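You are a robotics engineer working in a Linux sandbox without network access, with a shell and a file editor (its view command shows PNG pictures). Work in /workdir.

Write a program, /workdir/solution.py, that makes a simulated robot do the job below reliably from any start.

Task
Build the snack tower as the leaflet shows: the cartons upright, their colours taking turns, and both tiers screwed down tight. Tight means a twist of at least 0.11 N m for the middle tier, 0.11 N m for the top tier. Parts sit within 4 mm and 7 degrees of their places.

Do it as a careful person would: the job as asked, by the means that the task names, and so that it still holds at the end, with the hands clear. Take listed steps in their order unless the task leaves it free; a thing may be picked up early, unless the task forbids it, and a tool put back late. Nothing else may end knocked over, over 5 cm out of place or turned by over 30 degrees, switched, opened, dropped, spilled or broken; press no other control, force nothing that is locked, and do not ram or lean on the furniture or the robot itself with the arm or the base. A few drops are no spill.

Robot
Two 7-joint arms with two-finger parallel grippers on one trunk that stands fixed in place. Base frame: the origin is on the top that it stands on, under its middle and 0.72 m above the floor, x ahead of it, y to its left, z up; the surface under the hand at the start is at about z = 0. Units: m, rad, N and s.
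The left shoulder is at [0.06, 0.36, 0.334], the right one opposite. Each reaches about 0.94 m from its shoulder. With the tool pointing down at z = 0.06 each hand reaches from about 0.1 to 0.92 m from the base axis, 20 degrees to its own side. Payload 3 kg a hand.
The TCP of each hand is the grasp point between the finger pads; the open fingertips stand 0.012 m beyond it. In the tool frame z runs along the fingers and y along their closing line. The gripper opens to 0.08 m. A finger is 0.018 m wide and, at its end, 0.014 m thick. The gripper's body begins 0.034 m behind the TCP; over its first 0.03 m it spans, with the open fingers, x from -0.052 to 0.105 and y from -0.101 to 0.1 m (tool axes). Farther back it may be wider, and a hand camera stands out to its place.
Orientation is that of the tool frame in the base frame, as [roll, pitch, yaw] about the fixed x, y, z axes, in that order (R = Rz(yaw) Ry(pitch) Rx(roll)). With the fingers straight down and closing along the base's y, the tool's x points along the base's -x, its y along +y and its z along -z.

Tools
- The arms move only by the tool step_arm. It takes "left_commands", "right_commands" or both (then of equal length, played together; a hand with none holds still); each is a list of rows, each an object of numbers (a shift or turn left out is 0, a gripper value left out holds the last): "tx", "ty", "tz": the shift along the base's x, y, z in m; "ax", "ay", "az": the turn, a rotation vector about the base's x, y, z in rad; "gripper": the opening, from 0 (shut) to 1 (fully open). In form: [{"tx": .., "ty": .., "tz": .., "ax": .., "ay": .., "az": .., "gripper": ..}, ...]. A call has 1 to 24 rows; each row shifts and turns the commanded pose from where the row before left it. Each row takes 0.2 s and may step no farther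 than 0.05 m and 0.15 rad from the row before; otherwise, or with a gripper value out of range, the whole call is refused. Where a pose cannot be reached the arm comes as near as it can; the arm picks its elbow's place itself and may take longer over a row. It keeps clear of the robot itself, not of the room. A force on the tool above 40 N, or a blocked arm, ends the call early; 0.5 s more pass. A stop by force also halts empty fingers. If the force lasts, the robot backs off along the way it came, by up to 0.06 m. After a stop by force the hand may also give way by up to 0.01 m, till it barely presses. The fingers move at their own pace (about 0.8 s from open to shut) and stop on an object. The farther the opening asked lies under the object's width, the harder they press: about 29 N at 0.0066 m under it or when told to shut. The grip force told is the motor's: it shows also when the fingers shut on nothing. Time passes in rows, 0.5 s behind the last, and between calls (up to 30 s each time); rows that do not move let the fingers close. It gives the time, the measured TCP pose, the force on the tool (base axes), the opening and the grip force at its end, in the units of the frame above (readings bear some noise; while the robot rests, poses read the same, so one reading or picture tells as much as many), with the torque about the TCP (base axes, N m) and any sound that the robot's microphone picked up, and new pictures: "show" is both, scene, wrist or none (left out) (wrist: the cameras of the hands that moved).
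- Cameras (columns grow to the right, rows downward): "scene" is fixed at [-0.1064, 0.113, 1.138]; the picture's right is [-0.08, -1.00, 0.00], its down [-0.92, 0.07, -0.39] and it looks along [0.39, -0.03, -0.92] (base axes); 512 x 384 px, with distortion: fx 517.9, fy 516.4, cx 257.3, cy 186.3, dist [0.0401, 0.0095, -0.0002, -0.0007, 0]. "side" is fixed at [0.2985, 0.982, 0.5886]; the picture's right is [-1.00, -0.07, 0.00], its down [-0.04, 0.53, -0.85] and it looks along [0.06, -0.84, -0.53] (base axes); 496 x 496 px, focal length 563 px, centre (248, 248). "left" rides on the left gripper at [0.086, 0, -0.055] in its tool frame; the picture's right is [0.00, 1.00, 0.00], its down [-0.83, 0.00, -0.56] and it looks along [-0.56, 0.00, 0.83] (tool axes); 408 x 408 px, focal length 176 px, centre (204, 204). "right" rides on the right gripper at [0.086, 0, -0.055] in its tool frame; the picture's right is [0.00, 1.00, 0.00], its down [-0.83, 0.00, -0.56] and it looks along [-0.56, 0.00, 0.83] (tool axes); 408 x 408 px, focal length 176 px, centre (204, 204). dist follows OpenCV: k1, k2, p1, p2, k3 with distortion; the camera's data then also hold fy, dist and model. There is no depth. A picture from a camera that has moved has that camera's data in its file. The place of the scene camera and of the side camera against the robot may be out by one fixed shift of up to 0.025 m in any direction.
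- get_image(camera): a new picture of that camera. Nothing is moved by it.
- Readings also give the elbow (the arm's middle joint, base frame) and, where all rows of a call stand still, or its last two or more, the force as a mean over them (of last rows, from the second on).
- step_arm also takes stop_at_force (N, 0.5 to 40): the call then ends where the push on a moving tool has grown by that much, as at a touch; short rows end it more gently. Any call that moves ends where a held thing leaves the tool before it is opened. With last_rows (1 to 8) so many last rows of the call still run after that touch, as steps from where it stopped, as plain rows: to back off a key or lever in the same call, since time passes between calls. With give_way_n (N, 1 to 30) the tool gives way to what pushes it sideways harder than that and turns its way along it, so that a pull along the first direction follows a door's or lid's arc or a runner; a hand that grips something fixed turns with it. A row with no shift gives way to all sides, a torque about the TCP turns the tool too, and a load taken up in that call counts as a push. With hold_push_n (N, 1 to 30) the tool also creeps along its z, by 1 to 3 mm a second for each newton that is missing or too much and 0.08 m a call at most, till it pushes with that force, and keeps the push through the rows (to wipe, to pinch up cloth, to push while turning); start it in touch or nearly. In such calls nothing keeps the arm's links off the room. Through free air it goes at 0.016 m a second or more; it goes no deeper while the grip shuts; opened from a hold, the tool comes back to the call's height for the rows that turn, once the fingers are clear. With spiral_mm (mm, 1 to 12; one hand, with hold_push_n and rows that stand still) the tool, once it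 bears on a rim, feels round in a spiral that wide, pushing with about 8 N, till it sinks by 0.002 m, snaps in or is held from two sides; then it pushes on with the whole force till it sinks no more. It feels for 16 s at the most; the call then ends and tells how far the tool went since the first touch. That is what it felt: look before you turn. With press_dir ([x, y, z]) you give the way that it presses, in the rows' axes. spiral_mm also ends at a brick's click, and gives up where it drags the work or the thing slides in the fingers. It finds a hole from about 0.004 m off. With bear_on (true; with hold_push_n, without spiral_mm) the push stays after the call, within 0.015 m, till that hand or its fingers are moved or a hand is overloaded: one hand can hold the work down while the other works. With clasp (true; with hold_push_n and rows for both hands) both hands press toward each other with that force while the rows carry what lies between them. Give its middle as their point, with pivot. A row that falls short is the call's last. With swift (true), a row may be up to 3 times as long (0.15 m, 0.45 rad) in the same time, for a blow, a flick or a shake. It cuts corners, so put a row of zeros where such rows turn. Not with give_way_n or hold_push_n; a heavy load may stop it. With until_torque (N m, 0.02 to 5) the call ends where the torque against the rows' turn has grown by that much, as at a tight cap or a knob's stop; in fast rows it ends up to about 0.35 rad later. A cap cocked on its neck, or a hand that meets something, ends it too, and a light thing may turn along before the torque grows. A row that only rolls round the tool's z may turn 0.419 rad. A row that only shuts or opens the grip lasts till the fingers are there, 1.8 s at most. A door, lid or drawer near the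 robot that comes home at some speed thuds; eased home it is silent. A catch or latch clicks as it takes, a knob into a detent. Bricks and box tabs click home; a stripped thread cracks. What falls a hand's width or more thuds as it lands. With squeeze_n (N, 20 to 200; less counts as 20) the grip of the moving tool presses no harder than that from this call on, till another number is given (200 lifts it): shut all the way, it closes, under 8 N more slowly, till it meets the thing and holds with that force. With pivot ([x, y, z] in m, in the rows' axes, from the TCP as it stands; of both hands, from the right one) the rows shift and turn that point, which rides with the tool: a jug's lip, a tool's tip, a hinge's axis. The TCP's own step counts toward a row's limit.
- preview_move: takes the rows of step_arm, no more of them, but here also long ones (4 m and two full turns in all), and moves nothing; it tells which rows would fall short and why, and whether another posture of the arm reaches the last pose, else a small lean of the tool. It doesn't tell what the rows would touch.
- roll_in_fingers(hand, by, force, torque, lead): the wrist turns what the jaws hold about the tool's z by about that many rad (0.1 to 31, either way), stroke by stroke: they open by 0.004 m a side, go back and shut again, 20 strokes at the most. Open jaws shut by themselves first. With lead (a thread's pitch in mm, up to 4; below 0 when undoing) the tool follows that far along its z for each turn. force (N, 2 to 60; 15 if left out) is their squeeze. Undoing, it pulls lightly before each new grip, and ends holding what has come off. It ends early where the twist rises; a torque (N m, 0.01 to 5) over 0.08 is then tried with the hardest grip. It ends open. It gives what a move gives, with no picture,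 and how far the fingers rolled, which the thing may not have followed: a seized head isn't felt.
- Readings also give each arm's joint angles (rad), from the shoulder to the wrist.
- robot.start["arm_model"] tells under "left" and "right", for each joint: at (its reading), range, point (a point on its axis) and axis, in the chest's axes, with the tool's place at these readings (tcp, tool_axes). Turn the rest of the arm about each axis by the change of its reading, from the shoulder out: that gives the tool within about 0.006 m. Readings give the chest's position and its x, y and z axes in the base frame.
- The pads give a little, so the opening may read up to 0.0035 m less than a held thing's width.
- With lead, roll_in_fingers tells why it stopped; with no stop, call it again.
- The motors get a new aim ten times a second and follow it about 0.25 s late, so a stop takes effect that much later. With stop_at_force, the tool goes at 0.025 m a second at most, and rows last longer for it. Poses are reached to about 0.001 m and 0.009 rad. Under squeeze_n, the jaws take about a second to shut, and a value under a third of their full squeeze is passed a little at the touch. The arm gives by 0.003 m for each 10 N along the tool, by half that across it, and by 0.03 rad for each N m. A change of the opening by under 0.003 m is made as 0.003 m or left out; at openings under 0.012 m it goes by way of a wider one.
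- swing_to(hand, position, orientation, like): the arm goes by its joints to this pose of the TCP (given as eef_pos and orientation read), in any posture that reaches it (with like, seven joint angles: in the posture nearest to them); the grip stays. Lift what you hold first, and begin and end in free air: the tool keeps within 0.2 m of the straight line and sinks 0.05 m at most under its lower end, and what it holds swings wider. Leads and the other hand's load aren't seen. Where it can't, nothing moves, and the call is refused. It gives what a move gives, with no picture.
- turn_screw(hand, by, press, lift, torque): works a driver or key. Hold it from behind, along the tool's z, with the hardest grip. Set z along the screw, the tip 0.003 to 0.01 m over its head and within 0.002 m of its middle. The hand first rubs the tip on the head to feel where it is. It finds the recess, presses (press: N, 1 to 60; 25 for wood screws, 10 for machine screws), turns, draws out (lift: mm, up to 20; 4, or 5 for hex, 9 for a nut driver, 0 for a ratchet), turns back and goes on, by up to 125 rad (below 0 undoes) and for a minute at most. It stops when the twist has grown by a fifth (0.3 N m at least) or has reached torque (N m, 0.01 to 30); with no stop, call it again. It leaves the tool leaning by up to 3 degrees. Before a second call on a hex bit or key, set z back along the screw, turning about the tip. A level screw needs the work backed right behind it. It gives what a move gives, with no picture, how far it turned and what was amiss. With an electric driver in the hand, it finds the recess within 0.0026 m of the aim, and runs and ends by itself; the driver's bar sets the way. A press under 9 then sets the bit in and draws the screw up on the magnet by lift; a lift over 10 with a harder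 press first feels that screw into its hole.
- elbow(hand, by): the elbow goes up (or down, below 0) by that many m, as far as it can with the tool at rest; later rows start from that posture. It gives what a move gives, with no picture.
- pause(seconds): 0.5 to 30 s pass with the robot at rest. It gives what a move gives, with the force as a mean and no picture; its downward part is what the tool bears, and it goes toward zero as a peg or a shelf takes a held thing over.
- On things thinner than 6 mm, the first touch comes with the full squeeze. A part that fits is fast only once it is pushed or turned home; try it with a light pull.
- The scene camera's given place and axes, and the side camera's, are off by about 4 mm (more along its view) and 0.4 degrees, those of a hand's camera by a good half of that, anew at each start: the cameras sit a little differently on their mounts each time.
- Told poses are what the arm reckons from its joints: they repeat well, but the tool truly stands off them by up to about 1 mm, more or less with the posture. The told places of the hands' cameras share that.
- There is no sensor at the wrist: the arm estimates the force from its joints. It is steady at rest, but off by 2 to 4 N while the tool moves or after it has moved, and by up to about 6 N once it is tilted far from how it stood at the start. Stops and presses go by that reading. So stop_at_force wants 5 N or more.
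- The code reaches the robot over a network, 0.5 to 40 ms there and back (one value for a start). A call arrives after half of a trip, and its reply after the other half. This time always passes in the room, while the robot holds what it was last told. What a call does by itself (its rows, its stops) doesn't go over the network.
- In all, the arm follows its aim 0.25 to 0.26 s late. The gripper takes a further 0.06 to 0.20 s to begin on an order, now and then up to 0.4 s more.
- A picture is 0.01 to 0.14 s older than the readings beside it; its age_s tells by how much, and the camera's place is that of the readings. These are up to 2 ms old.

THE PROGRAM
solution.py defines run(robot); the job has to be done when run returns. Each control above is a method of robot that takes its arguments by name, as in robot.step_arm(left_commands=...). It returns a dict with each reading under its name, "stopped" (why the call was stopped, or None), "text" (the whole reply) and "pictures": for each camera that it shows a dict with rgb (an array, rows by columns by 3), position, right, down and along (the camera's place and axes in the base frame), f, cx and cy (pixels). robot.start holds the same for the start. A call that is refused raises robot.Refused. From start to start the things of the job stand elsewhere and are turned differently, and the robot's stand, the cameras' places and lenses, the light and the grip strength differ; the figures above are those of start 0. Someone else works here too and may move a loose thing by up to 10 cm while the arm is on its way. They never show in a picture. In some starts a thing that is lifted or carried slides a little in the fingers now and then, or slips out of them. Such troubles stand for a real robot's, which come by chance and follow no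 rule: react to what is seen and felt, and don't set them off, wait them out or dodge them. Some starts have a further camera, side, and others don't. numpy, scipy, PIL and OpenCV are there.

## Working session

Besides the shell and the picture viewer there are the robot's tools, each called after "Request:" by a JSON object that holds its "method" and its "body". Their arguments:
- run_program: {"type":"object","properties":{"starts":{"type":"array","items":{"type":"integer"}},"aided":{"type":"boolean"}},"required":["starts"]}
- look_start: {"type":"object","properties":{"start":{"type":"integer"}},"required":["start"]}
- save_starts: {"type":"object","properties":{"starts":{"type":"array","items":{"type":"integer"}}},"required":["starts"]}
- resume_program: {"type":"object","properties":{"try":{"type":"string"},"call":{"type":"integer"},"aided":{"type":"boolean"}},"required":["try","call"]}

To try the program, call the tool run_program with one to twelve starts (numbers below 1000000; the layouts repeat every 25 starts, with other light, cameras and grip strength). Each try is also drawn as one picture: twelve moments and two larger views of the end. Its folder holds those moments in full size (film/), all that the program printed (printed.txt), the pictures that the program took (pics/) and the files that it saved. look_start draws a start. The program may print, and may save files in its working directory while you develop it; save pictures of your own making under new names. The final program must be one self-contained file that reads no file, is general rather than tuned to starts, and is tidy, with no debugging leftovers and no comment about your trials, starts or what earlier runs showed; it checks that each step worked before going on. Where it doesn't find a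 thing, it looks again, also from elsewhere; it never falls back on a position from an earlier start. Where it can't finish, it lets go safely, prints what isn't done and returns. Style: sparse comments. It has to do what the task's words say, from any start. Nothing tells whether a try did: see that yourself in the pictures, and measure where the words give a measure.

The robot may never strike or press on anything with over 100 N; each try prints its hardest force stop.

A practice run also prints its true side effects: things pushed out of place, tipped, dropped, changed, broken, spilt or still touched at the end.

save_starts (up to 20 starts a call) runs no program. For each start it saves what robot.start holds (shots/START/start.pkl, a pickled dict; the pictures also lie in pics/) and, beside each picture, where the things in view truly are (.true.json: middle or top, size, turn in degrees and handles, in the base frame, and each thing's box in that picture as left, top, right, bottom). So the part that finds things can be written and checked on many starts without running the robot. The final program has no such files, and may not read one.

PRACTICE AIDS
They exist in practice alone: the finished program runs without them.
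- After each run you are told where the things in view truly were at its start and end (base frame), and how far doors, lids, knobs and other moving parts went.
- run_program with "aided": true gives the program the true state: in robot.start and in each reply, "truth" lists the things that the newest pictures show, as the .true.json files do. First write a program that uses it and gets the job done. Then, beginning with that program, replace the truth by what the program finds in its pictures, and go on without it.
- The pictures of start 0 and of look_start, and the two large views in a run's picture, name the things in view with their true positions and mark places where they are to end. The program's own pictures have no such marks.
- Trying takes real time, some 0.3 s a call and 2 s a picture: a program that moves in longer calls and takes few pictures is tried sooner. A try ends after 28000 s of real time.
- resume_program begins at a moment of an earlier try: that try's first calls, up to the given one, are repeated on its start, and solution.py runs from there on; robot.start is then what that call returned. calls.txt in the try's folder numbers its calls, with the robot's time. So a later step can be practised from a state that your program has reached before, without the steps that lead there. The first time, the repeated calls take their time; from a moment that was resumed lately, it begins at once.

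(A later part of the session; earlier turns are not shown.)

```bash
cd /workdir && cat src/s8_robot.py src/s9_job.py && cat hooks.py build.py
```

```text
# ---------------------------------------------------------------- driving the robot

class Setback(Exception):
    """A step went otherwise than planned; the job goes on from what is seen next."""


class Arms:
    def __init__(self, robot):
        self.robot, self.reading = robot, dict(robot.start)
        self.bias = {hand: np.zeros(6) for hand in HANDS}
        self.skew = {hand: np.eye(4) for hand in HANDS}

    def call(self, name, **arguments):
        try:
            reply = getattr(self.robot, name)(**arguments)
        except self.robot.Refused as refusal:
            raise Setback(f'{name} was refused: {refusal}') from None
        self.reading.update(reply)
        return reply.get('stopped')

    def q(self, hand):
        return np.array(self.reading[f'{hand}_joint angles'])

    def width(self, hand):
        return self.reading[f'{hand}_width']

    def told(self, hand):
        roll, pitch, yaw = self.reading[f'{hand}_orientation']
        return at(*self.reading[f'{hand}_eef_pos']) @ rz(yaw) @ ry(pitch) @ rx(roll)

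    def tool(self, hand):
        """The tool's pose as its camera's data have it."""
        return nudged(self.told(hand), self.bias[hand])

    def picture(self, hand):
        self.call('get_image', camera=hand)
        picture, other = self.reading['pictures'][hand], OTHER[hand]
        blockers = join(moved(grown(hand_solids(self.width(hand))[:6], 0.002), self.tool(hand)), *FOOT.values(),
                        arm_solids(other, self.q(other)[None], hand_solids(self.width(other)))[0])
        view = View(picture, blockers, self.skew[hand])
        self.bias[hand] = offset(view.tool, self.told(hand))
        return picture, view

    def step(self, goals, shift, spin=0.1, **options):
        """Straight moves of one hand or both in rows of at most that size; tells why they stopped, if they did."""
        ways = {hand: offset(goal, self.tool(hand)) for hand, goal in goals.items()}
        count = max(int(max(norm(way[:3]) / shift, norm(way[3:]) / spin)) + 1 for way in ways.values())
        for left in range(count, 0, -24):
            rows = {f'{hand}_commands': [row(way / count)] * min(left, 24) for hand, way in ways.items()}
            if stopped := self.call('step_arm', **rows, **options):
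                return stopped
        return None

    def feel(self, hand, start, goal, force=6.0):
        """Gets onto the line between two poses and creeps along it till its end or a touch; gives the way left."""
        way, direction = offset(goal, self.tool(hand)), unit(pos(goal - start))
        along = np.r_[direction * (way[:3] @ direction), 0, 0, 0]
        count = int(np.clip(norm(along) / 0.0028 + 1, 1, 22))
        rows = [row((way - along) / 2)] * 2 + [row(along / count)] * count
        self.call('step_arm', **{f'{hand}_commands': rows}, stop_at_force=force)
        return pos(goal - self.tool(hand)) @ direction

    def grip(self, hand, width):
        if width == 0 or abs(width - self.width(hand)) > 0.001:
            self.call('step_arm', **{f'{hand}_commands': [{'gripper': float(np.clip(width / 0.08, 0, 1))}]}, squeeze_n=20)

    def swing(self, hand, q):
        """Goes to a posture by the joints, in pieces whose paths stay near a straight line."""
        start = self.q(hand)
        path = pos(tool_at(hand, np.linspace(start, q, 13)))
        if norm(path - np.linspace(path[0], path[-1], 13)).max() > 0.15 or path[:, 2].min() < path[::12, 2].min() - 0.035:
            self.swing(hand, (start + q) / 2)
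            return self.swing(hand, q)
        T = nudged(tool_at(hand, q), -self.bias[hand])
        angles = np.arctan2(T[2, 1], T[2, 2]), -np.arcsin(np.clip(T[2, 0], -1, 1)), heading(T)
        stopped = self.call('swing_to', hand=hand, position=pos(T).tolist(), orientation=list(map(float, angles)), like=q.tolist())
        if stopped or norm(pos(T - self.told(hand))) > 0.01:
            raise Setback(f'a swing fell short: {stopped}')
        return None


def row(step):
    return dict(zip(('tx', 'ty', 'tz', 'ax', 'ay', 'az'), map(float, step)))


# ---------------------------------------------------------------- the job

# Places over the table (x, y, z, yaw and tilt in degrees) from which both hands take their first look.
SURVEY = {'left': [(0.36, 0.52, 0.25, -25, 15), (0.48, 0.45, 0.27, -100, 15), (0.46, 0.27, 0.27, -170, 8),
                   (0.38, 0.33, 0.25, -85, 25), (0.32, 0.17, 0.25, 0, 17), (0.45, 0.10, 0.27, 70, 17)],
          'right': [(0.33, -0.02, 0.25, 20, 15), (0.46, -0.10, 0.27, 95, 15), (0.45, -0.22, 0.27, 165, 5),
                    (0.42, -0.28, 0.27, 90, 0), (0.39, -0.30, 0.25, 5, 17), (0.36, -0.31, 0.23, -60, 25)]}
THREAD_TURN, TWIST = 6 * np.pi, 0.3


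class Job:
    def __init__(self, robot):
        self.arms, self.scene = Arms(robot), Scene()
        self.hand, self.aim = 'right', None
        self.held, self.hold, self.grasp, self.misses = None, None, None, 0

    # Moving

    def carried(self, hand):
        load = moved(self.held.shape.solids, self.hold) if self.held else join()
        return join(hand_at(np.eye(4), self.arms.width(hand)), load)

    def travel(self, hand, q):
        if hand != self.hand:
            self.travel(self.hand, np.r_[PARKED[:6], np.clip(self.arms.q(self.hand)[6], -1.8, 0.3)])
            self.hand = hand
        space = Space(hand, self.scene.obstacles(self.held), self.arms.q(OTHER[hand]))
        way = space.route(self.arms.q(hand), q, self.carried(hand))
        if way is None:
            raise Setback('no free way')
        for via in way:
            self.arms.swing(hand, via)

    def swing_near(self, visit, T):
        path = follow(self.hand, visit.q, T)
        if path is None:
            raise Setback('out of reach')
        self.arms.swing(self.hand, path[-1])

    def let_go(self, visit):
        self.arms.grip(self.hand, visit.opening)
        self.held = None
        self.arms.step({self.hand: self.arms.tool(self.hand) @ visit.back}, 0.012)
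        self.arms.swing(self.hand, np.r_[visit.empty_hover[:6], visit.empty_hover[6] + self.arms.q(self.hand)[6] - visit.q[6]]
                        if visit.kind in TIERS else visit.empty_hover)

    # Looking

    def survey(self):
        shots = {hand: [] for hand in HANDS}
        for places in zip(*SURVEY.values()):
            goals = [at(x, y, z) @ rz(yaw * DEG) @ ry(tilt * DEG) @ DOWN for x, y, z, yaw, tilt in places]
            self.arms.step(dict(zip(SURVEY, goals)), 0.08, 0.25, swift=True)
            for hand in HANDS:
                shots[hand].append(self.arms.picture(hand))
        views = {hand: [view for _, view in shots[hand]] for hand in HANDS}
        every = views['left'] + views['right']
        for hand in HANDS:
            self.calibrate(hand, camera_skew([picture for picture, _ in shots[hand]], self.arms.width(hand)), views[hand])
        self.scene.find_missing(every)
        small = [thing for thing in self.scene.things if thing.shape.radius < 0.15]
        for hand in HANDS * 2:
            self.calibrate(hand, inv(MOUNT) @ camera_twist(small, views[hand]) @ MOUNT @ self.arms.skew[hand], views[hand])
        for thing in small:
            if not thing.seated:
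                self.scene.refine(thing)
        self.scene.things = [thing for thing in self.scene.things if thing.quality > 0.55 or thing not in small]
        self.scene.find_missing(every)
        self.travel('left', self.arms.q('left'))
        self.search(every, 6)

    def calibrate(self, hand, skew, views):
        self.arms.skew[hand] = skew
        for view in views:
            view.T = view.tool @ MOUNT @ skew

    def look(self, target=None):
        """Takes a picture, checks the scene against it and measures the held thing and a target."""
        view = self.arms.picture(self.hand)[1]
        if self.held:
            self.measure_hold(view)
            view.blockers = join(view.blockers, self.held.solids)
        if target:
            self.scene.refine(target, view)
        self.scene.check(view, self.held, target)
        return view

    def look_at(self, points, weights, views):
        hands = [self.hand] if self.held else [self.hand, OTHER[self.hand]]
        found = best_outlook(self.scene.obstacles(self.held), {hand: self.carried(hand) for hand in hands}, points, weights, views)
        if found:
            self.travel(*found)
        return self.look()

    def search(self, views, most):
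        """Looks from ever other places, first where things were last, till none is missing."""
        scene = self.scene
        table = np.stack(mesh(np.arange(0.12, 0.66, 0.06), scene.left_edge() - np.arange(0.03, TABLE_WIDTH, 0.06), [0.02]), 1)
        for _ in range(most):
            if not scene.missing():
                break
            lost = np.array([pos(raised(thing.T, 0.01)) for thing in scene.things if thing.doubted]).reshape(-1, 3)
            near = np.exp(-0.5 * (norm((table[:, None] - lost)[..., :2]) / 0.08) ** 2).sum(1)
            views = views + [self.look_at(np.vstack([table, lost]), np.r_[near + 0.01, np.full(len(lost), 5)], views)]
            if len(views) >= 3:
                scene.find_missing(views, self.held)
            if len(lost) and not any(thing.doubted for thing in scene.things):
                break
        scene.things = [thing for thing in scene.things if not thing.doubted or thing.seated or thing.kind not in STEP_OF]
        for thing in scene.things:
            thing.doubted = False

    def measure_hold(self, view):
        thing, prior = self.held, view.tool @ self.hold
        shift, spin = {'lollipop': (0.002, 0.2), 'hoop': (0.004, 0.08), 'middle': (0.004, (0.02, 0.1, 0.2)),
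                       'top': (0.004, (0.02, 0.1, 0.2))}.get(thing.kind, (0.004, (0.01, 0.1, 0.015)))
        to_base = np.kron(np.eye(2), axes(view.tool))
        weight = to_base @ spread_of((shift, 0.0005, shift), spin) @ to_base.T
        others = self.scene.solids(thing)
        T, thing.quality = fit_pose(thing.shape, prior, [view], others, (6, 4, 2.5, 1.5), prior, weight)
        if thing.quality < 0.5:
            x, z, pitch = mesh([-0.006, 0, 0.006], [-0.006, 0, 0.006, 0.012], np.arange(-36, 37, 9) * DEG)
            guesses = list(view.tool @ at(x, 0, z) @ ry(pitch) @ self.hold)
            guesses += lollipop_guesses(pos(T), [view]) if thing.kind == 'lollipop' else []
            fits = [fit_pose(thing.shape, G, [view], others, (6, 3, 1.5), G, weight) for G in guesses]
            T, thing.quality = max([fit for fit in fits if fit[1] > thing.quality + 0.1] + [(T, thing.quality)], key=lambda fit: fit[1])
        thing.T = T if thing.quality > 0.25 else prior
        self.hold = inv(view.tool) @ thing.T
        if thing.kind == 'hoop' and thing.quality < 0.25:
            self.lose_held()
            raise Setback('the hoop is not in the hand')

    def lose_held(self):
        thing, self.held = self.held, None
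        thing.T = placed(thing.T, pos(self.arms.tool(self.hand) @ self.hold) * (1, 1, 0) + 0.02 * UP)
        thing.doubted, thing.views, thing.right_way_up = True, [], 0.0

    # Handling

    def approach(self, thing, visit):
        """Brings the open fingers round a thing, looking twice on the way; gives the pose aimed at."""
        planned, self.aim = thing.T, (visit.hand, visit.tool)

        def aim():
            self.look(thing)
            change = offset(thing.T, planned)
            if any(other.doubted for other in self.scene.things) or norm(change[:3]) > 0.005 or norm(change[3:]) > 0.12:
                raise Setback('things are not where they were')
            spin = rz(change[5] * (thing.kind in CARTONS))
            T = at(*pos(thing.T)) @ spin @ at(*-pos(planned)) @ visit.tool
            if clearance(hand_at(T[None], [visit.opening]), self.scene.obstacles(thing))[0] < 0:
                raise Setback('no room for the fingers')
            return T

        self.travel(visit.hand, visit.empty_hover)
        self.arms.grip(self.hand, visit.opening)
        self.swing_near(visit, aim() @ visit.back)
        T = aim()
        for _ in range(2):
            if self.arms.feel(self.hand, T @ visit.back, T) < 0.003:
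                return T
        self.let_go(visit)
        thing.doubted = True
        raise Setback('the fingers met something')

    def pick(self, move):
        thing, visit = move.thing, move.start
        T = self.approach(thing, visit)
        self.arms.grip(self.hand, 0)
        if not -0.005 < self.arms.width(self.hand) - visit.grasp['width'] < 0.003:
            self.let_go(visit)
            thing.doubted = True
            raise Setback('the grasp missed')
        tool = self.arms.tool(self.hand)
        self.held, self.grasp, self.misses = thing, visit.grasp, 0
        self.hold = at(*pos(inv(tool) @ T) * (1, 0, 1)) @ inv(visit.grasp['T'])
        if stopped := self.arms.step({self.hand: raised(tool, visit.lift)}, 0.01):
            raise Setback(stopped)
        self.arms.swing(self.hand, visit.laden_hover)
        self.look()

    def plan_put(self, seat=True):
        grasps = np.array([self.grasp, self.grasp])
        grasps['T'][0], grasps['cost'] = inv(self.hold), (0, 1)
        slid = offset(self.hold @ self.grasp['T'], np.eye(4))
        source = InHand(self.hand, grasps[:1 + (norm(slid[:3]) < 0.003 and norm(slid[3:]) < 0.1)])
        return seat and self.scene.to_seat(self.held, source, 7) or self.scene.aside(self.held, source)

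    def put(self, move):
        thing, visit, step = move.thing, move.end, STEP_OF[move.thing.kind]
        carrier = self.scene.carrier(thing.kind) if move.purpose == 'seat' else None
        planned, self.aim = carrier and carrier.T, (visit.hand, visit.tool)
        trial = rz(2.4 * self.misses)[:3, 0] * 0.0005 * max(self.misses - 1, 0)

        def aim():
            self.look(carrier)
            goal = carrier.T @ inv(planned) @ visit.T if carrier else visit.T
            if thing.kind not in CARTONS:
                goal = goal @ rz(heading(inv(goal) @ visit.tool @ self.hold))
            change = offset(goal @ inv(self.hold), visit.tool)
            if any(other.doubted for other in self.scene.things) or norm(change[:3]) > 0.007 or norm(change[3:]) > 0.15:
                raise Setback('things are not where they were')
            return at(*trial) @ raised(goal, 0.0007) @ inv(self.hold)

        self.travel(self.hand, visit.laden_hover)
        self.swing_near(visit, raised(aim(), visit.lift))
        entry = (step.entry - step.release if carrier else 0) + 0.005
        T = aim()
        if stopped := self.arms.step({self.hand: raised(T, entry)}, 0.006):
            raise Setback(stopped)
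        self.arms.feel(self.hand, raised(T, entry), T)
        self.look()
        if thing.T[2, 3] - visit.T[2, 3] > 0.0045 or lean(inv(visit.T) @ thing.T) > 0.17:
            self.misses += 1
            if carrier or self.misses < 10:
                self.arms.step({self.hand: raised(T, visit.lift)}, 0.01)
                raise Setback('it did not go in')
        if carrier and thing.kind in TIERS:
            self.held, thing.seated = None, True
            return self.screw(thing, visit)
        thing.T = raised(placed(thing.T, pos(T @ self.hold)), visit.T[2, 3] - (T @ self.hold)[2, 3] - (step.release if carrier else 0))
        thing.views, thing.times_set_aside = [], thing.times_set_aside + (not carrier)
        self.let_go(visit)
        self.look(thing)
        if not thing.doubted:
            self.scene.try_seat(thing)

    def screw(self, tier, visit):
        """Turns a gripped tier down in strokes till it resists with the full twist."""
        arms, hand = self.arms, self.hand
        first, last = np.sort(np.array([LOWEST[6], HIGHEST[6]]) * SENSE[hand][6]) + (0.3, -0.3)
        axis, turned, holds = pos(self.scene.carrier(tier.kind).T), 0.0, 0
        for _ in range(16):
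            before = arms.q(hand)[6] * SENSE[hand][6]
            if last - before < 0.5:
                tool = arms.tool(hand)
                arms.grip(hand, visit.grasp['width'] + 0.014)
                back = (before - first) // (np.pi / 6) * np.pi / 6
                arms.call('step_arm', **{f'{hand}_commands': [{'az': back / 13}] * 13})
                arms.step({hand: at(*axis[:2], tool[2, 3]) @ rz(heading(tool @ DOWN) + back) @ DOWN}, 0.01)
                arms.grip(hand, 0)
                before = arms.q(hand)[6] * SENSE[hand][6]
            brisk = turned < THREAD_TURN - 2.5
            arc = min(last - before, THREAD_TURN - 2 - turned if brisk else 2.4)
            count = int(arc / (0.4 if brisk else 0.11)) + 1
            stopped = arms.call('step_arm', **{f'{hand}_commands': [{'az': -arc / count}] * count}, hold_push_n=4, until_torque=TWIST)
            gained = arms.q(hand)[6] * SENSE[hand][6] - before
            turned, holds = turned + gained, holds + 1 if stopped else 0
            if holds >= 2:
                tier.tight = True
                break
        self.let_go(visit)
        self.settle_tier(tier)

    def settle_tier(self, tier):
        """Finds how a tier and the tower under it stand after the turning."""
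        view = self.arms.picture(self.hand)[1]
        tier.seated, tier.views = False, [view]
        tier.T = self.scene.carrier(tier.kind).T @ STEP_OF[tier.kind].seats[0]
        self.scene.find_tower([view], self.scene.of('base')[0].T @ rz(np.arange(-40, 11, 5) * DEG))
        for _ in range(2):
            tier.T = with_best_heading(tier)
            self.scene.refine(tier, view)
        self.scene.try_seat(tier)

    def push(self, move):
        T = self.approach(move.thing, move.start)
        way = pos(move.end.T - move.start.T)
        left = self.arms.feel(self.hand, T, at(*way + 0.004 * unit(way)) @ T, 10)
        move.thing.T, move.thing.doubted = at(*way - left * unit(way)) @ move.thing.T, True
        self.arms.step({self.hand: at(*-0.004 * unit(way)) @ self.arms.tool(self.hand)}, 0.01)
        self.let_go(move.end if left < norm(way) / 2 else move.start)

    def advance(self):
        """Does the next piece of work; tells whether there was any that could be done."""
        scene = self.scene
        if any(thing.doubted for thing in scene.things):
            self.search([], 9)
        if self.held:
            move = self.plan_put(seat=self.misses < 7)
            if move:
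                self.put(move)
            return bool(move)
        if scene.step() is None:
            return False
        if not scene.loose(scene.step().kinds):
            self.search([], 14)
        move = scene.step() and scene.next_move()
        if move:
            (self.push if move.purpose == 'push' else self.pick)(move)
        return bool(move)

    def build(self):
        self.survey()
        for _ in range(110):
            try:
                if not self.advance():
                    break
            except Setback as setback:
                self.scene.mishaps += [self.aim] if self.aim else []
                if self.held and ('left the tool' in str(setback) or self.arms.width(self.hand) < self.grasp['width'] - 0.008):
                    self.lose_held()


def run(robot):
    Job(robot).build()


# ---- development hooks
import os as _os, time as _time, pickle as _pickle, traceback as _tb
np.set_printoptions(precision=4, suppress=True, linewidth=200)
_f = open('out.txt', 'w'); _J = []; _N = [0, 0]; _T0 = _time.time()
def _log(*a):
    _f.write(' '.join(map(str, a)) + '\n'); _f.flush()
def _mm(v): return '(' + ' '.join(f'{x*1000:.1f}' for x in v[:3]) + ('|' + ' '.join(f'{x/DEG:.1f}' for x in v[3:]) if len(v) > 3 else '') + ')'
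def _centre(t): return apply(t.T, np.array([{'base': (0, 0, .062), 'middle': (0, 0, .039), 'top': (0, 0, .0175), 'hoop': (0, -.0066, .011), 'lollipop': (0, 0, -.0275)}.get(t.kind, (0, 0, 0))], float))[0]
def _err(t):
    c = [g for g in (_J[0].arms.reading.get('truth') or []) if t.kind in g['name'] and 'centre' in g]
    if not c: return ''
    g = min(c, key=lambda g: norm(_centre(t) - g['centre'])); return f"err{_mm(_centre(t) - g['centre'])} tilt {lean(t.T)/DEG:.1f}/{g.get('tilt')}"
def _wrap(cls, name, before=None, after=None):
    old = getattr(cls, name)
    def new(self, *a, **k):
        t0 = _time.process_time(); m = before(self, *a, **k) if before else None
        r = old(self, *a, **k)
        if after: after(self, r, m, _time.process_time() - t0, *a, **k)
        return r
    setattr(cls, name, new)
def _call(self, r, m, dt, name, **k):
    _N[0] += 1; R = self.reading
    if name == 'get_image': return
    h = k.get('hand') or ('left' if 'left_commands' in k else 'right')
    if name == 'swing_to': x = f"dq {np.abs(self.q(h) - k['like']).max():.2f} e{_mm(pos(self.told(h)) - k['position'])} q{self.q(h).round(1)}"
    elif name == 'step_arm':
        rows = k[h + '_commands']; w = np.array([sum(r_.get(n, 0) for r_ in rows) for n in ('tx', 'ty', 'tz', 'ax', 'ay', 'az')])
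        x = f"n{len(rows)} " + (f"g{rows[0]['gripper']*80:.1f}" if 'gripper' in rows[0] else f"by{_mm(w)}") + f" e{_mm(offset(self.told(h), nudged(m[h], w)))} F{R[h + '_ft_force']} Tz {R[h + '_torque'][2]}"
    else: x = str(k) + str(R[h + '_torque'])
    _log(f"   {_N[0]} {R['time_s']} {name[:4]} {h[0]} {x} z{R[h+'_eef_pos'][2]*1000:.1f} w{self.width(h)*1000:.1f}", ('STOP ' + r[:110]) if r else '')
_wrap(Arms, 'call', lambda s, *a, **k: {h: s.told(h) for h in HANDS}, _call)
def _pic(self, r, m, dt, hand):
    _N[1] += 1; r[1].n = _N[1]
    _pickle.dump(dict(pic=r[0], hand=hand, state={k: v for k, v in self.reading.items() if k != 'pictures'}, blockers=r[1].blockers, skew=self.skew[hand]), open(f'v{_N[1]}.pkl', 'wb'))
_wrap(Arms, 'picture', None, _pic)
def _snap(tag):
    j = _J[0]
    _pickle.dump(dict(things=[dict({k: v for k, v in vars(t).items() if k not in ('views', 'shape')}, views=[v.n for v in t.views], held=t is j.held) for t in j.scene.things], skew=j.arms.skew, hold=j.hold, grasp=j.grasp, hand=j.hand, mishaps=j.scene.mishaps, q={h: j.arms.q(h) for h in HANDS}), open(f'{tag}.pkl', 'wb'))
def _look(self, r, m, dt, target=None):
    o = [f'  look v{r.n} {dt:.1f}s']
    if self.held: o.append(f"hold q{self.held.quality:.2f} {_mm(offset(self.hold @ self.grasp['T'], np.eye(4)))} {_err(self.held)};")
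    if target: o.append(f"{target.kind} q{target.quality:.2f} d{_mm(offset(target.T, m))} {_err(target)};")
    o += [f'DOUBT {t.kind}{pos(t.T).round(2)}' for t in self.scene.things if t.doubted]
    _log(*o); _snap(f's{r.n}')
_wrap(Job, 'look', lambda s, target=None: target and target.T, _look)
def _mv(m): return 'None' if not m else f"{m.purpose} {m.thing.kind}{pos(m.thing.T).round(3)} lean {lean(m.thing.T)/DEG:.0f} -> {pos(m.end.T).round(3)} lean {lean(m.end.T)/DEG:.0f} {m.end.hand} cost {m.cost:.1f} w{m.end.grasp['width']*1000:.0f} tilt " + (f"{180-lean(m.start.tool)/DEG:.0f}/" if m.start is not True else '') + f"{180-lean(m.end.tool)/DEG:.0f}"
_wrap(Scene, 'next_move', None, lambda s, r, m, dt: _log('MOVE', _mv(r), f'[{dt:.1f}s] real {_time.time()-_T0:.0f}'))
_wrap(Job, 'plan_put', None, lambda s, r, m, dt, *a, **k: _log(' PUT', _mv(r), f'[{dt:.1f}s]'))
_wrap(Scene, 'find_missing', lambda s, *a, **k: list(s.things), lambda s, r, m, dt, *a, **k: (_log(f' FOUND [{dt:.1f}s]', *[f'{t.kind}{pos(t.T).round(2)} q{t.quality:.2f}' + ' seated' * t.seated for t in s.things if t not in m], 'missing', s.missing()), _snap(f'f{_N[1]}')))
_wrap(Scene, 'try_seat', lambda s, t: t.T, lambda s, r, m, dt, t: t.seated and _log(' SEATED', t.kind, _mm(offset(m, t.T))))
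_adv = Job.advance
def _advance(self):
    if _os.path.exists('/workdir/STOP') or _time.time() - _T0 > _LIMIT: raise RuntimeError('dev time limit')
    try: return _adv(self)
    except Setback as e: _log('SETBACK', e); raise
Job.advance = _advance
_wrap(Job, '__init__', lambda s, r: _J.append(s))
_run = run
def run(robot):
    try: _run(robot)
    except Exception: _log('CRASH', _tb.format_exc()); print('CRASH', _tb.format_exc()[-300:])
    _snap('end'); _log('END', [t.kind for t in _J[0].scene.tower()], f'real {_time.time()-_T0:.0f} cpu {_time.process_time():.0f}')
import glob,sys
s=''.join(open(f).read() for f in sorted(glob.glob('/workdir/src/s[0-9]*.py')))
if len(sys.argv)>1: s+=open('/workdir/hooks.py').read()+f'_LIMIT = {sys.argv[1]}\n'
open('/workdir/solution.py','w').write(s); compile(s,'solution.py','exec'); print(len(s.splitlines()),'lines')
```

```bash
cd /workdir && cat src/s6_plan.py
```

```text
# ---------------------------------------------------------------- grasps

# The tool's pose in a thing's frame, the width between the pads, and how poor a hold it is.
GRASP = np.dtype([('T', float, (4, 4)), ('width', float), ('cost', float)])
FROM_PAD = DOWN @ at(z=-0.003)
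PAD_POINTS = np.stack(mesh(np.linspace(-0.0075, 0.0075, 6), [0], np.linspace(-0.0045, 0.0105, 6)), 1)


def grasp_rows(kind, T, width, cost):
    rows = np.zeros(len(T), GRASP)
    rows['T'], rows['width'], rows['cost'] = T, width, cost
    rows = rows[rows['cost'] < 4]
    return rows[clearance(moved(hand_solids(width)[6:], rows['T']), SHAPES[kind].solids) > 0.007]


def carton_grasps(kind):
    found = []
    for frame in (np.eye(4), rz(np.pi / 2), rx(np.pi / 2), rx(-np.pi / 2)):
        half = np.abs(CARTONS[kind] @ axes(frame)) / 2
        if half[1] > 0.03:
            continue
        spots = [h - np.array([0.011, 0.006] if h > 0.015 else [0.006, 0.002]) for h in half[::2]]
        x, z, pitch = mesh(*[np.r_[0, s, -s] for s in spots], np.arange(-180, 180, 10) * DEG)
        local = at(x, 0, z) @ ry(pitch) @ FROM_PAD
        bearing = np.clip((half - np.abs(apply(local, PAD_POINTS))).min(2) / 0.003 + 0.5, 0, 1).mean(1)
        T = frame @ local
        found.append(grasp_rows(kind, T, 2 * half[1], 2 * (1 - bearing) + 9 * (bearing < 0.5) + 15 * np.abs(x)))
    return np.concatenate(found)


def post_grasps(kind, width, heights):
    z, pitch = mesh(heights, np.arange(-50, 51, 10) * DEG)
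    return grasp_rows(kind, at(z=z) @ ry(pitch) @ FROM_PAD, width, np.abs(pitch) + 50 * (z - heights[0]))


def hoop_grasps():
    yaw, pitch, flip = mesh(np.arange(-140, 141, 10) * DEG, np.arange(-30, 31, 15) * DEG, [0, np.pi])
    T = rz(yaw) @ at(0, HOOP_RADIUS, HOOP_HEIGHT - 0.001) @ ry(pitch) @ rz(flip) @ FROM_PAD
    return grasp_rows('hoop', T, 0.002, 2 * np.abs(pitch))


def lollipop_grasps(T):
    yaw, pitch, high = mesh(np.arange(0, 360, 5) * DEG, np.arange(-60, 61, 10) * DEG, [0.003, 0.0055])
    rise = 0.009 * (np.cos(pitch) + np.abs(np.sin(pitch))) - HEAD + high
    G = inv(T) @ at(*pos(T)) @ at(z=rise) @ rz(yaw) @ ry(pitch) @ FROM_PAD
    skew = np.abs(G[:, 2, 1])
    return grasp_rows('lollipop', G, 2 * HEAD, 5 * skew ** 2 + 9 * (skew > 0.48) + (rise / 0.0055) ** 2)


def pusher_poses(thing, way, ground):
    """Shut fingers behind a thing, in the form of grasps."""
    leans = np.array([0, 20, -20, 40, -40]) * DEG
    yaw, pitch, roll, high, behind = mesh(np.arange(4) * np.pi / 2, leans, leans, [0.004, 0.0115], [0.014, 0.02, 0.028])
    T = at(*pos(thing.T)) @ way @ at(-extent(thing.solids[:1], way[None, None, :3, 0])[0, 0] - behind)
    T = T @ rz(yaw) @ ry(pitch) @ rx(roll) @ DOWN @ at(z=-0.008)
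    corners = np.stack(mesh([-0.009, 0.009], [-0.0145, 0.0145], [0.012]), 1)
    T = raised(T, ground + high - apply(T, corners)[..., 2].min(1))
    touching = clearance(moved(hand_solids(0)[:6], T), thing.solids) < 0.003
    cost = 30 * behind + 60 * high + 0.5 * (np.abs(pitch) + np.abs(roll)) + 9 * touching
    return grasp_rows(thing.kind, inv(thing.T) @ T, -2 * PUSH_PLAY[0], cost)


PUSH_PLAY = (0.004,)
GRASPS = {kind: carton_grasps(kind) for kind in CARTONS}
GRASPS.update(middle=post_grasps('middle', 0.03, [0.051]), top=post_grasps('top', 0.04, [0.023, 0.028]), hoop=hoop_grasps())


def alike(kind, poses):
    """Poses together with all those in which the thing looks the same."""
    count = {'hoop': 1, 'middle': 12, 'top': 12, 'lollipop': 24}.get(kind, 2)
    return (poses[..., None, :, :] @ around(count)).reshape(-1, 4, 4)


# ---------------------------------------------------------------- planning

HOVER = 0.09
SHUT_HAND = join(hand_solids(0)[:6], grown(hand_solids(0)[6:], 0.003))


def hand_at(T, width):
    """The hand's solids, with some room to spare round its body, for poses and openings."""
    solids = moved(SHUT_HAND, T)
    spread = (T[..., :3, 1] * np.asarray(width)[..., None] / 2)[..., None, :]
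    solids['T'][..., :3, :3, 3] += spread
    solids['T'][..., 3:6, :3, 3] -= spread
    return solids


def room_solids(left_edge):
    return join(block((-1, 1), (-1.5, 1.5), (-0.2, 0)), block((0.705, 1), (-1.5, 1.5), (0, 1.5)), POLE,
                block((-1, 1), (left_edge + 0.015, 1.5), (0, 0.1)), block((-1, 1), (-1.5, left_edge - TABLE_WIDTH), (0, 1.5)))


class Space:
    """What one arm has to keep clear of."""

    def __init__(self, hand, solids, other_q=PARKED):
        self.hand = hand
        self.solids = join(solids, FOOT[OTHER[hand]], grown(arm_solids(OTHER[hand], other_q[None], SHUT_HAND)[0], 0.02))

    def room(self, q, carried, limit=0.02):
        arm = arm_solids(self.hand, q, carried)
        arm['grow'][:, :len(LINK_BALLS)] += 0.006
        return np.minimum(clearance(arm[:, 8:], self.solids, limit),
                          clearance(arm[:, FIRST_FOREARM_BALL:], grown(FOOT[self.hand], 0.008), limit))

    def line(self, q, goal, carried):
        """The posture after a straight move to a pose, if the arm can make it without a touch."""
        path = follow(self.hand, q, goal)
        return path[-1] if path is not None and self.room(path[1:], carried, 0.002).min() > 0.0005 else None

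    def swings(self, a, b, carried, least):
        q = np.linspace(a, b, int(np.abs((b - a) * [1, 1, 1, 1, 0.5, 0.5, 0.3]).max() / 0.04) + 3)
        return self.room(q[1:-1], carried, least + 0.001).min() >= least

    def hover(self, q, carried):
        """A posture above this one that a single swing joins to it, or None."""
        T = tool_at(self.hand, q)
        for goal in (raised(T, HOVER), raised(T, HOVER / 3) @ at(z=-HOVER)):
            above = eased(self.hand, q, goal)
            if self.swings(q, above, carried, 0.002) and self.room(above[None], carried)[0] > 0.008:
                return above
        return None

    def route(self, start, end, carried):
        """Postures to swing through from one to another, or None."""
        least = min(0.02, self.room(np.array([start, end]), carried, 0.03).min() - 0.003)
        if self.swings(start, end, carried, least):
            return [end]
        vias = [[eased(self.hand, q, raised(tool_at(self.hand, q), by)) for by in (0.06, 0.14, 0.24)]
                + [np.r_[q[0], READY[1:6], q[6]], np.r_[q[0], PARKED[1:4], q[4:]]] for q in (start, (start + end) / 2, end)]
        ways = [[start] + [q for q in way if q is not None] + [end] for way in itertools.product(*[[None] + v for v in vias])]
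        ways.sort(key=lambda way: (np.abs(np.diff(way, axis=0)).max(1) + 0.5).sum() + 4 * tool_at(self.hand, np.array(way))[:, 2, 3].max())
        for margin in (least, min(least, 0.004)):
            known = {}
            for way in ways:
                for a, b in zip(way, way[1:]):
                    if (id(a), id(b)) not in known:
                        known[id(a), id(b)] = self.swings(a, b, carried, margin)
                    if not known[id(a), id(b)]:
                        break
                else:
                    return way[1:]
        return None


class Visit:
    """A hand at a thing: the thing's pose, the grasp, the play beside each pad and the arm's postures."""

    def __init__(self, hand, kind, T, grasp, play):
        self.hand, self.kind, self.T, self.grasp, self.opening = hand, kind, T, grasp, grasp['width'] + 2 * play
        self.tool, self.load = T @ grasp['T'], moved(SHAPES[kind].solids, inv(grasp['T']))
        self.lift = 0.04 if kind == 'lollipop' and lean(T) < 0.3 else 0.026
        backs = np.arange(0.015, 0.051, 0.005)
        free = clearance(moved(block((-0.01, 0.01), (-0.03, 0.03), (-0.03, 0.012)), at(z=-backs)), self.load) > 0.004
        self.back = at(z=-backs[free.argmax() if free.any() else -1])
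        self.q = self.empty_hover = self.laden_hover = self.cost = None

    def reach(self, space):
        """Looks for a posture from which the arm can leave, both with the thing and without."""
        T, fingers = self.tool, hand_at(np.eye(4), self.opening)
        options = postures(self.hand, T)[:30]
        options = options[space.room(options, fingers[6:], 0.003) > 0.001] if len(options) else options
        for _ in range(3):
            if not len(options):
                break
            self.q, options = options[0], options[np.abs(options - options[0]).max(1) > 0.4]
            ends = space.line(self.q, T @ self.back, fingers), space.line(self.q, raised(T, self.lift), fingers)
            if ends[0] is not None and ends[1] is not None:
                self.empty_hover, self.laden_hover = space.hover(ends[0], fingers), space.hover(ends[1], join(fingers, self.load))
                if self.empty_hover is not None and self.laden_hover is not None:
                    return True
        return False


class Station:
    """The costs of holding a thing at some poses, by hand, pose and grasp; checked only as far as needed."""

    def __init__(self, kind, grasps, poses, solids, plays, costs, mishaps):
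        self.kind, self.grasps, self.poses, self.plays = kind, grasps, poses, plays
        self.solids = join(solids, *FOOT.values())
        self.spaces = [Space(hand, solids) for hand in HANDS]
        along = apply(placed(poses, 0), grasps['T'][:, :3, 2])
        tilt = np.arccos(np.clip(-along[..., 2], -1, 1))
        wrist = apply(poses, pos(grasps['T'])) - FLANGE[2, 3] * along
        reach = np.array([norm(wrist - pos(SHOULDER[hand])) for hand in HANDS])
        self.cost = 0.6 * tilt ** 2 + 6 * (reach - 0.48) ** 2 + 8 * np.maximum(0.32 - reach, 0) + costs
        for hand, tool in mishaps:
            away = norm(wrist - pos(tool @ inv(FLANGE))) + norm(apply(poses, pos(grasps['T'] @ MOUNT)) - pos(tool @ MOUNT))
            self.cost[HANDS.index(hand)] += np.exp(-(away / 0.1) ** 2)
        self.cost[(tilt > 95 * DEG) | (reach < 0.16) | (reach > 0.79)] = np.inf
        self.play, self.visits = np.zeros(tilt.shape), {}
        self.best = self.cost.min(1)

    def fit_hand(self, p, g):
        tools, width = self.poses[p] @ self.grasps['T'][g], self.grasps['width'][g]
        room = np.zeros((len(self.plays), len(p)))
        for k, play in enumerate(self.plays):
            wanted = room[k - 1] >= self.plays[k - 1] if k else np.ones(len(p), bool)
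            room[k, wanted] = clearance(hand_at(tools[wanted], width[wanted] + 2 * play), self.solids, min(play, 0.005))
        self.play[p, g], room = np.array(self.plays)[room.argmax(0)], room.max(0)
        self.cost[:, p, g] += np.where(room < 0.0008, np.inf, 2 * (np.maximum(0.004 - room, 0) / 0.003) ** 2)
        self.best[:, np.unique(g)] = self.cost[:, :, np.unique(g)].min(1)

    def fit_arm(self, h, p, g):
        visit = self.visits[h, p, g] = Visit(HANDS[h], self.kind, self.poses[p], self.grasps[g], self.play[p, g])
        self.cost[h, p, g] += max(awkwardness(visit.q) - 1, 0) if visit.reach(self.spaces[h]) else np.inf
        visit.cost, self.best[h, g] = self.cost[h, p, g], self.cost[h, :, g].min()

    def settled(self, h, g, elsewhere):
        """Checks the most promising visit with this hand and grasp a step further; gives it once it has passed."""
        p = self.cost[h, :, g].argmin()
        if not self.play[p, g]:
            near = np.union1d(np.argsort((self.best + elsewhere).min(0))[:300], [g])
            total = np.where(self.play[:, near] > 0, np.inf, (self.cost[:, :, near] + elsewhere[:, None, near]).min(0))
            total[p, near == g] = -1
            order = np.argsort(total, axis=None)[:min(300, np.isfinite(total).sum())]
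            self.fit_hand(order // len(near), near[order % len(near)])
            return None
        if (h, p, g) not in self.visits:
            self.fit_arm(h, p, g)
        return self.visits[h, p, g] if np.isfinite(self.cost[h, p, g]) else None

    def ban(self, T):
        self.cost[:, (np.abs(self.poses[:, :3, 2:] - T[:3, 2:]) < 0.001).all((1, 2))] = np.inf
        self.best = self.cost.min(1)


class InHand:
    """Stands in for the station of a thing that is held already."""

    def __init__(self, hand, grasps):
        self.grasps, self.best = grasps, np.where(np.array(HANDS)[:, None] == hand, np.zeros(len(grasps)), np.inf)

    def settled(self, *_):
        return True


Move = namedtuple('Move', 'thing start end cost purpose', defaults=['aside'])


def best_move(thing, source, target, most=np.inf):
    """The cheapest pair of visits that takes a thing from one station to another."""
    move = None
    for count in range(1000):
        total = source.best + target.best + source.grasps['cost']
        h, g = np.unravel_index(total.argmin(), total.shape)
        if not total[h, g] < (move.cost - 0.01 * count if move else most):
            break
        start = source.settled(h, g, target.best + source.grasps['cost'])
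        end = start and target.settled(h, g, source.best + source.grasps['cost'])
        if end and (cost := start.cost + end.cost + source.grasps['cost'][g]) < (move.cost if move else most):
            move = Move(thing, start, end, cost)
    return move


def best_outlook(solids, carried, points, weights, views):
    """A hand and posture whose camera shows most of some weighted points, from sides not yet taken."""
    def shown(cameras):
        local = apply(inv(cameras), points)
        x, y, z = np.moveaxis(local, -1, 0)
        return (np.abs(x) < z) & (-z < y) & (y < 0.2 * z) & (norm(local) < 0.38)

    earlier = [(unit(pos(view.T) - points), shown(view.T)) for view in views]
    weights = weights * 0.4 ** sum(seen for _, seen in earlier)
    centre = points[(np.exp(-(norm(points[:, None] - points) / 0.12) ** 2) @ weights * weights).argmax()]
    yaw, tilt = mesh(np.arange(0, 360, 45) * DEG, np.array([-15, 10, 35]) * DEG)
    options = []
    for eye in centre + np.vstack([0.24 * UP, 0.21 * UP + 0.13 * around(8)[:, :3, 0], 0.19 * UP + 0.21 * around(8)[:, :3, 0]]):
        enter, leave = ray_spans(eye, points - eye, solids)
        gains = weights * ~((enter < leave) & (leave > 0) & (enter < 0.8)).any(1)
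        for direction, seen in earlier:
            gains = gains * np.where(seen, np.clip(norm(unit(eye - points) - direction) / 0.6, 0, 1), 1)
        tools = at(*eye) @ rz(yaw) @ ry(tilt) @ DOWN @ at(*-pos(MOUNT))
        gains = shown(tools @ MOUNT) @ (gains / norm(points - eye)) * np.cos(tilt)
        options += [(gain * liking, hand, T) for gain, T in zip(gains, tools) for hand, liking in zip(carried, (1, 0.6))]
    spaces = {hand: Space(hand, solids) for hand in carried}
    for _, hand, T in sorted(options, key=lambda option: -option[0]):
        q = postures(hand, T)[:1]
        if len(q) and awkwardness(q[0]) < 1.2 and spaces[hand].room(q, carried[hand], 0.04)[0] > 0.03:
            return hand, q[0]
    return None
```

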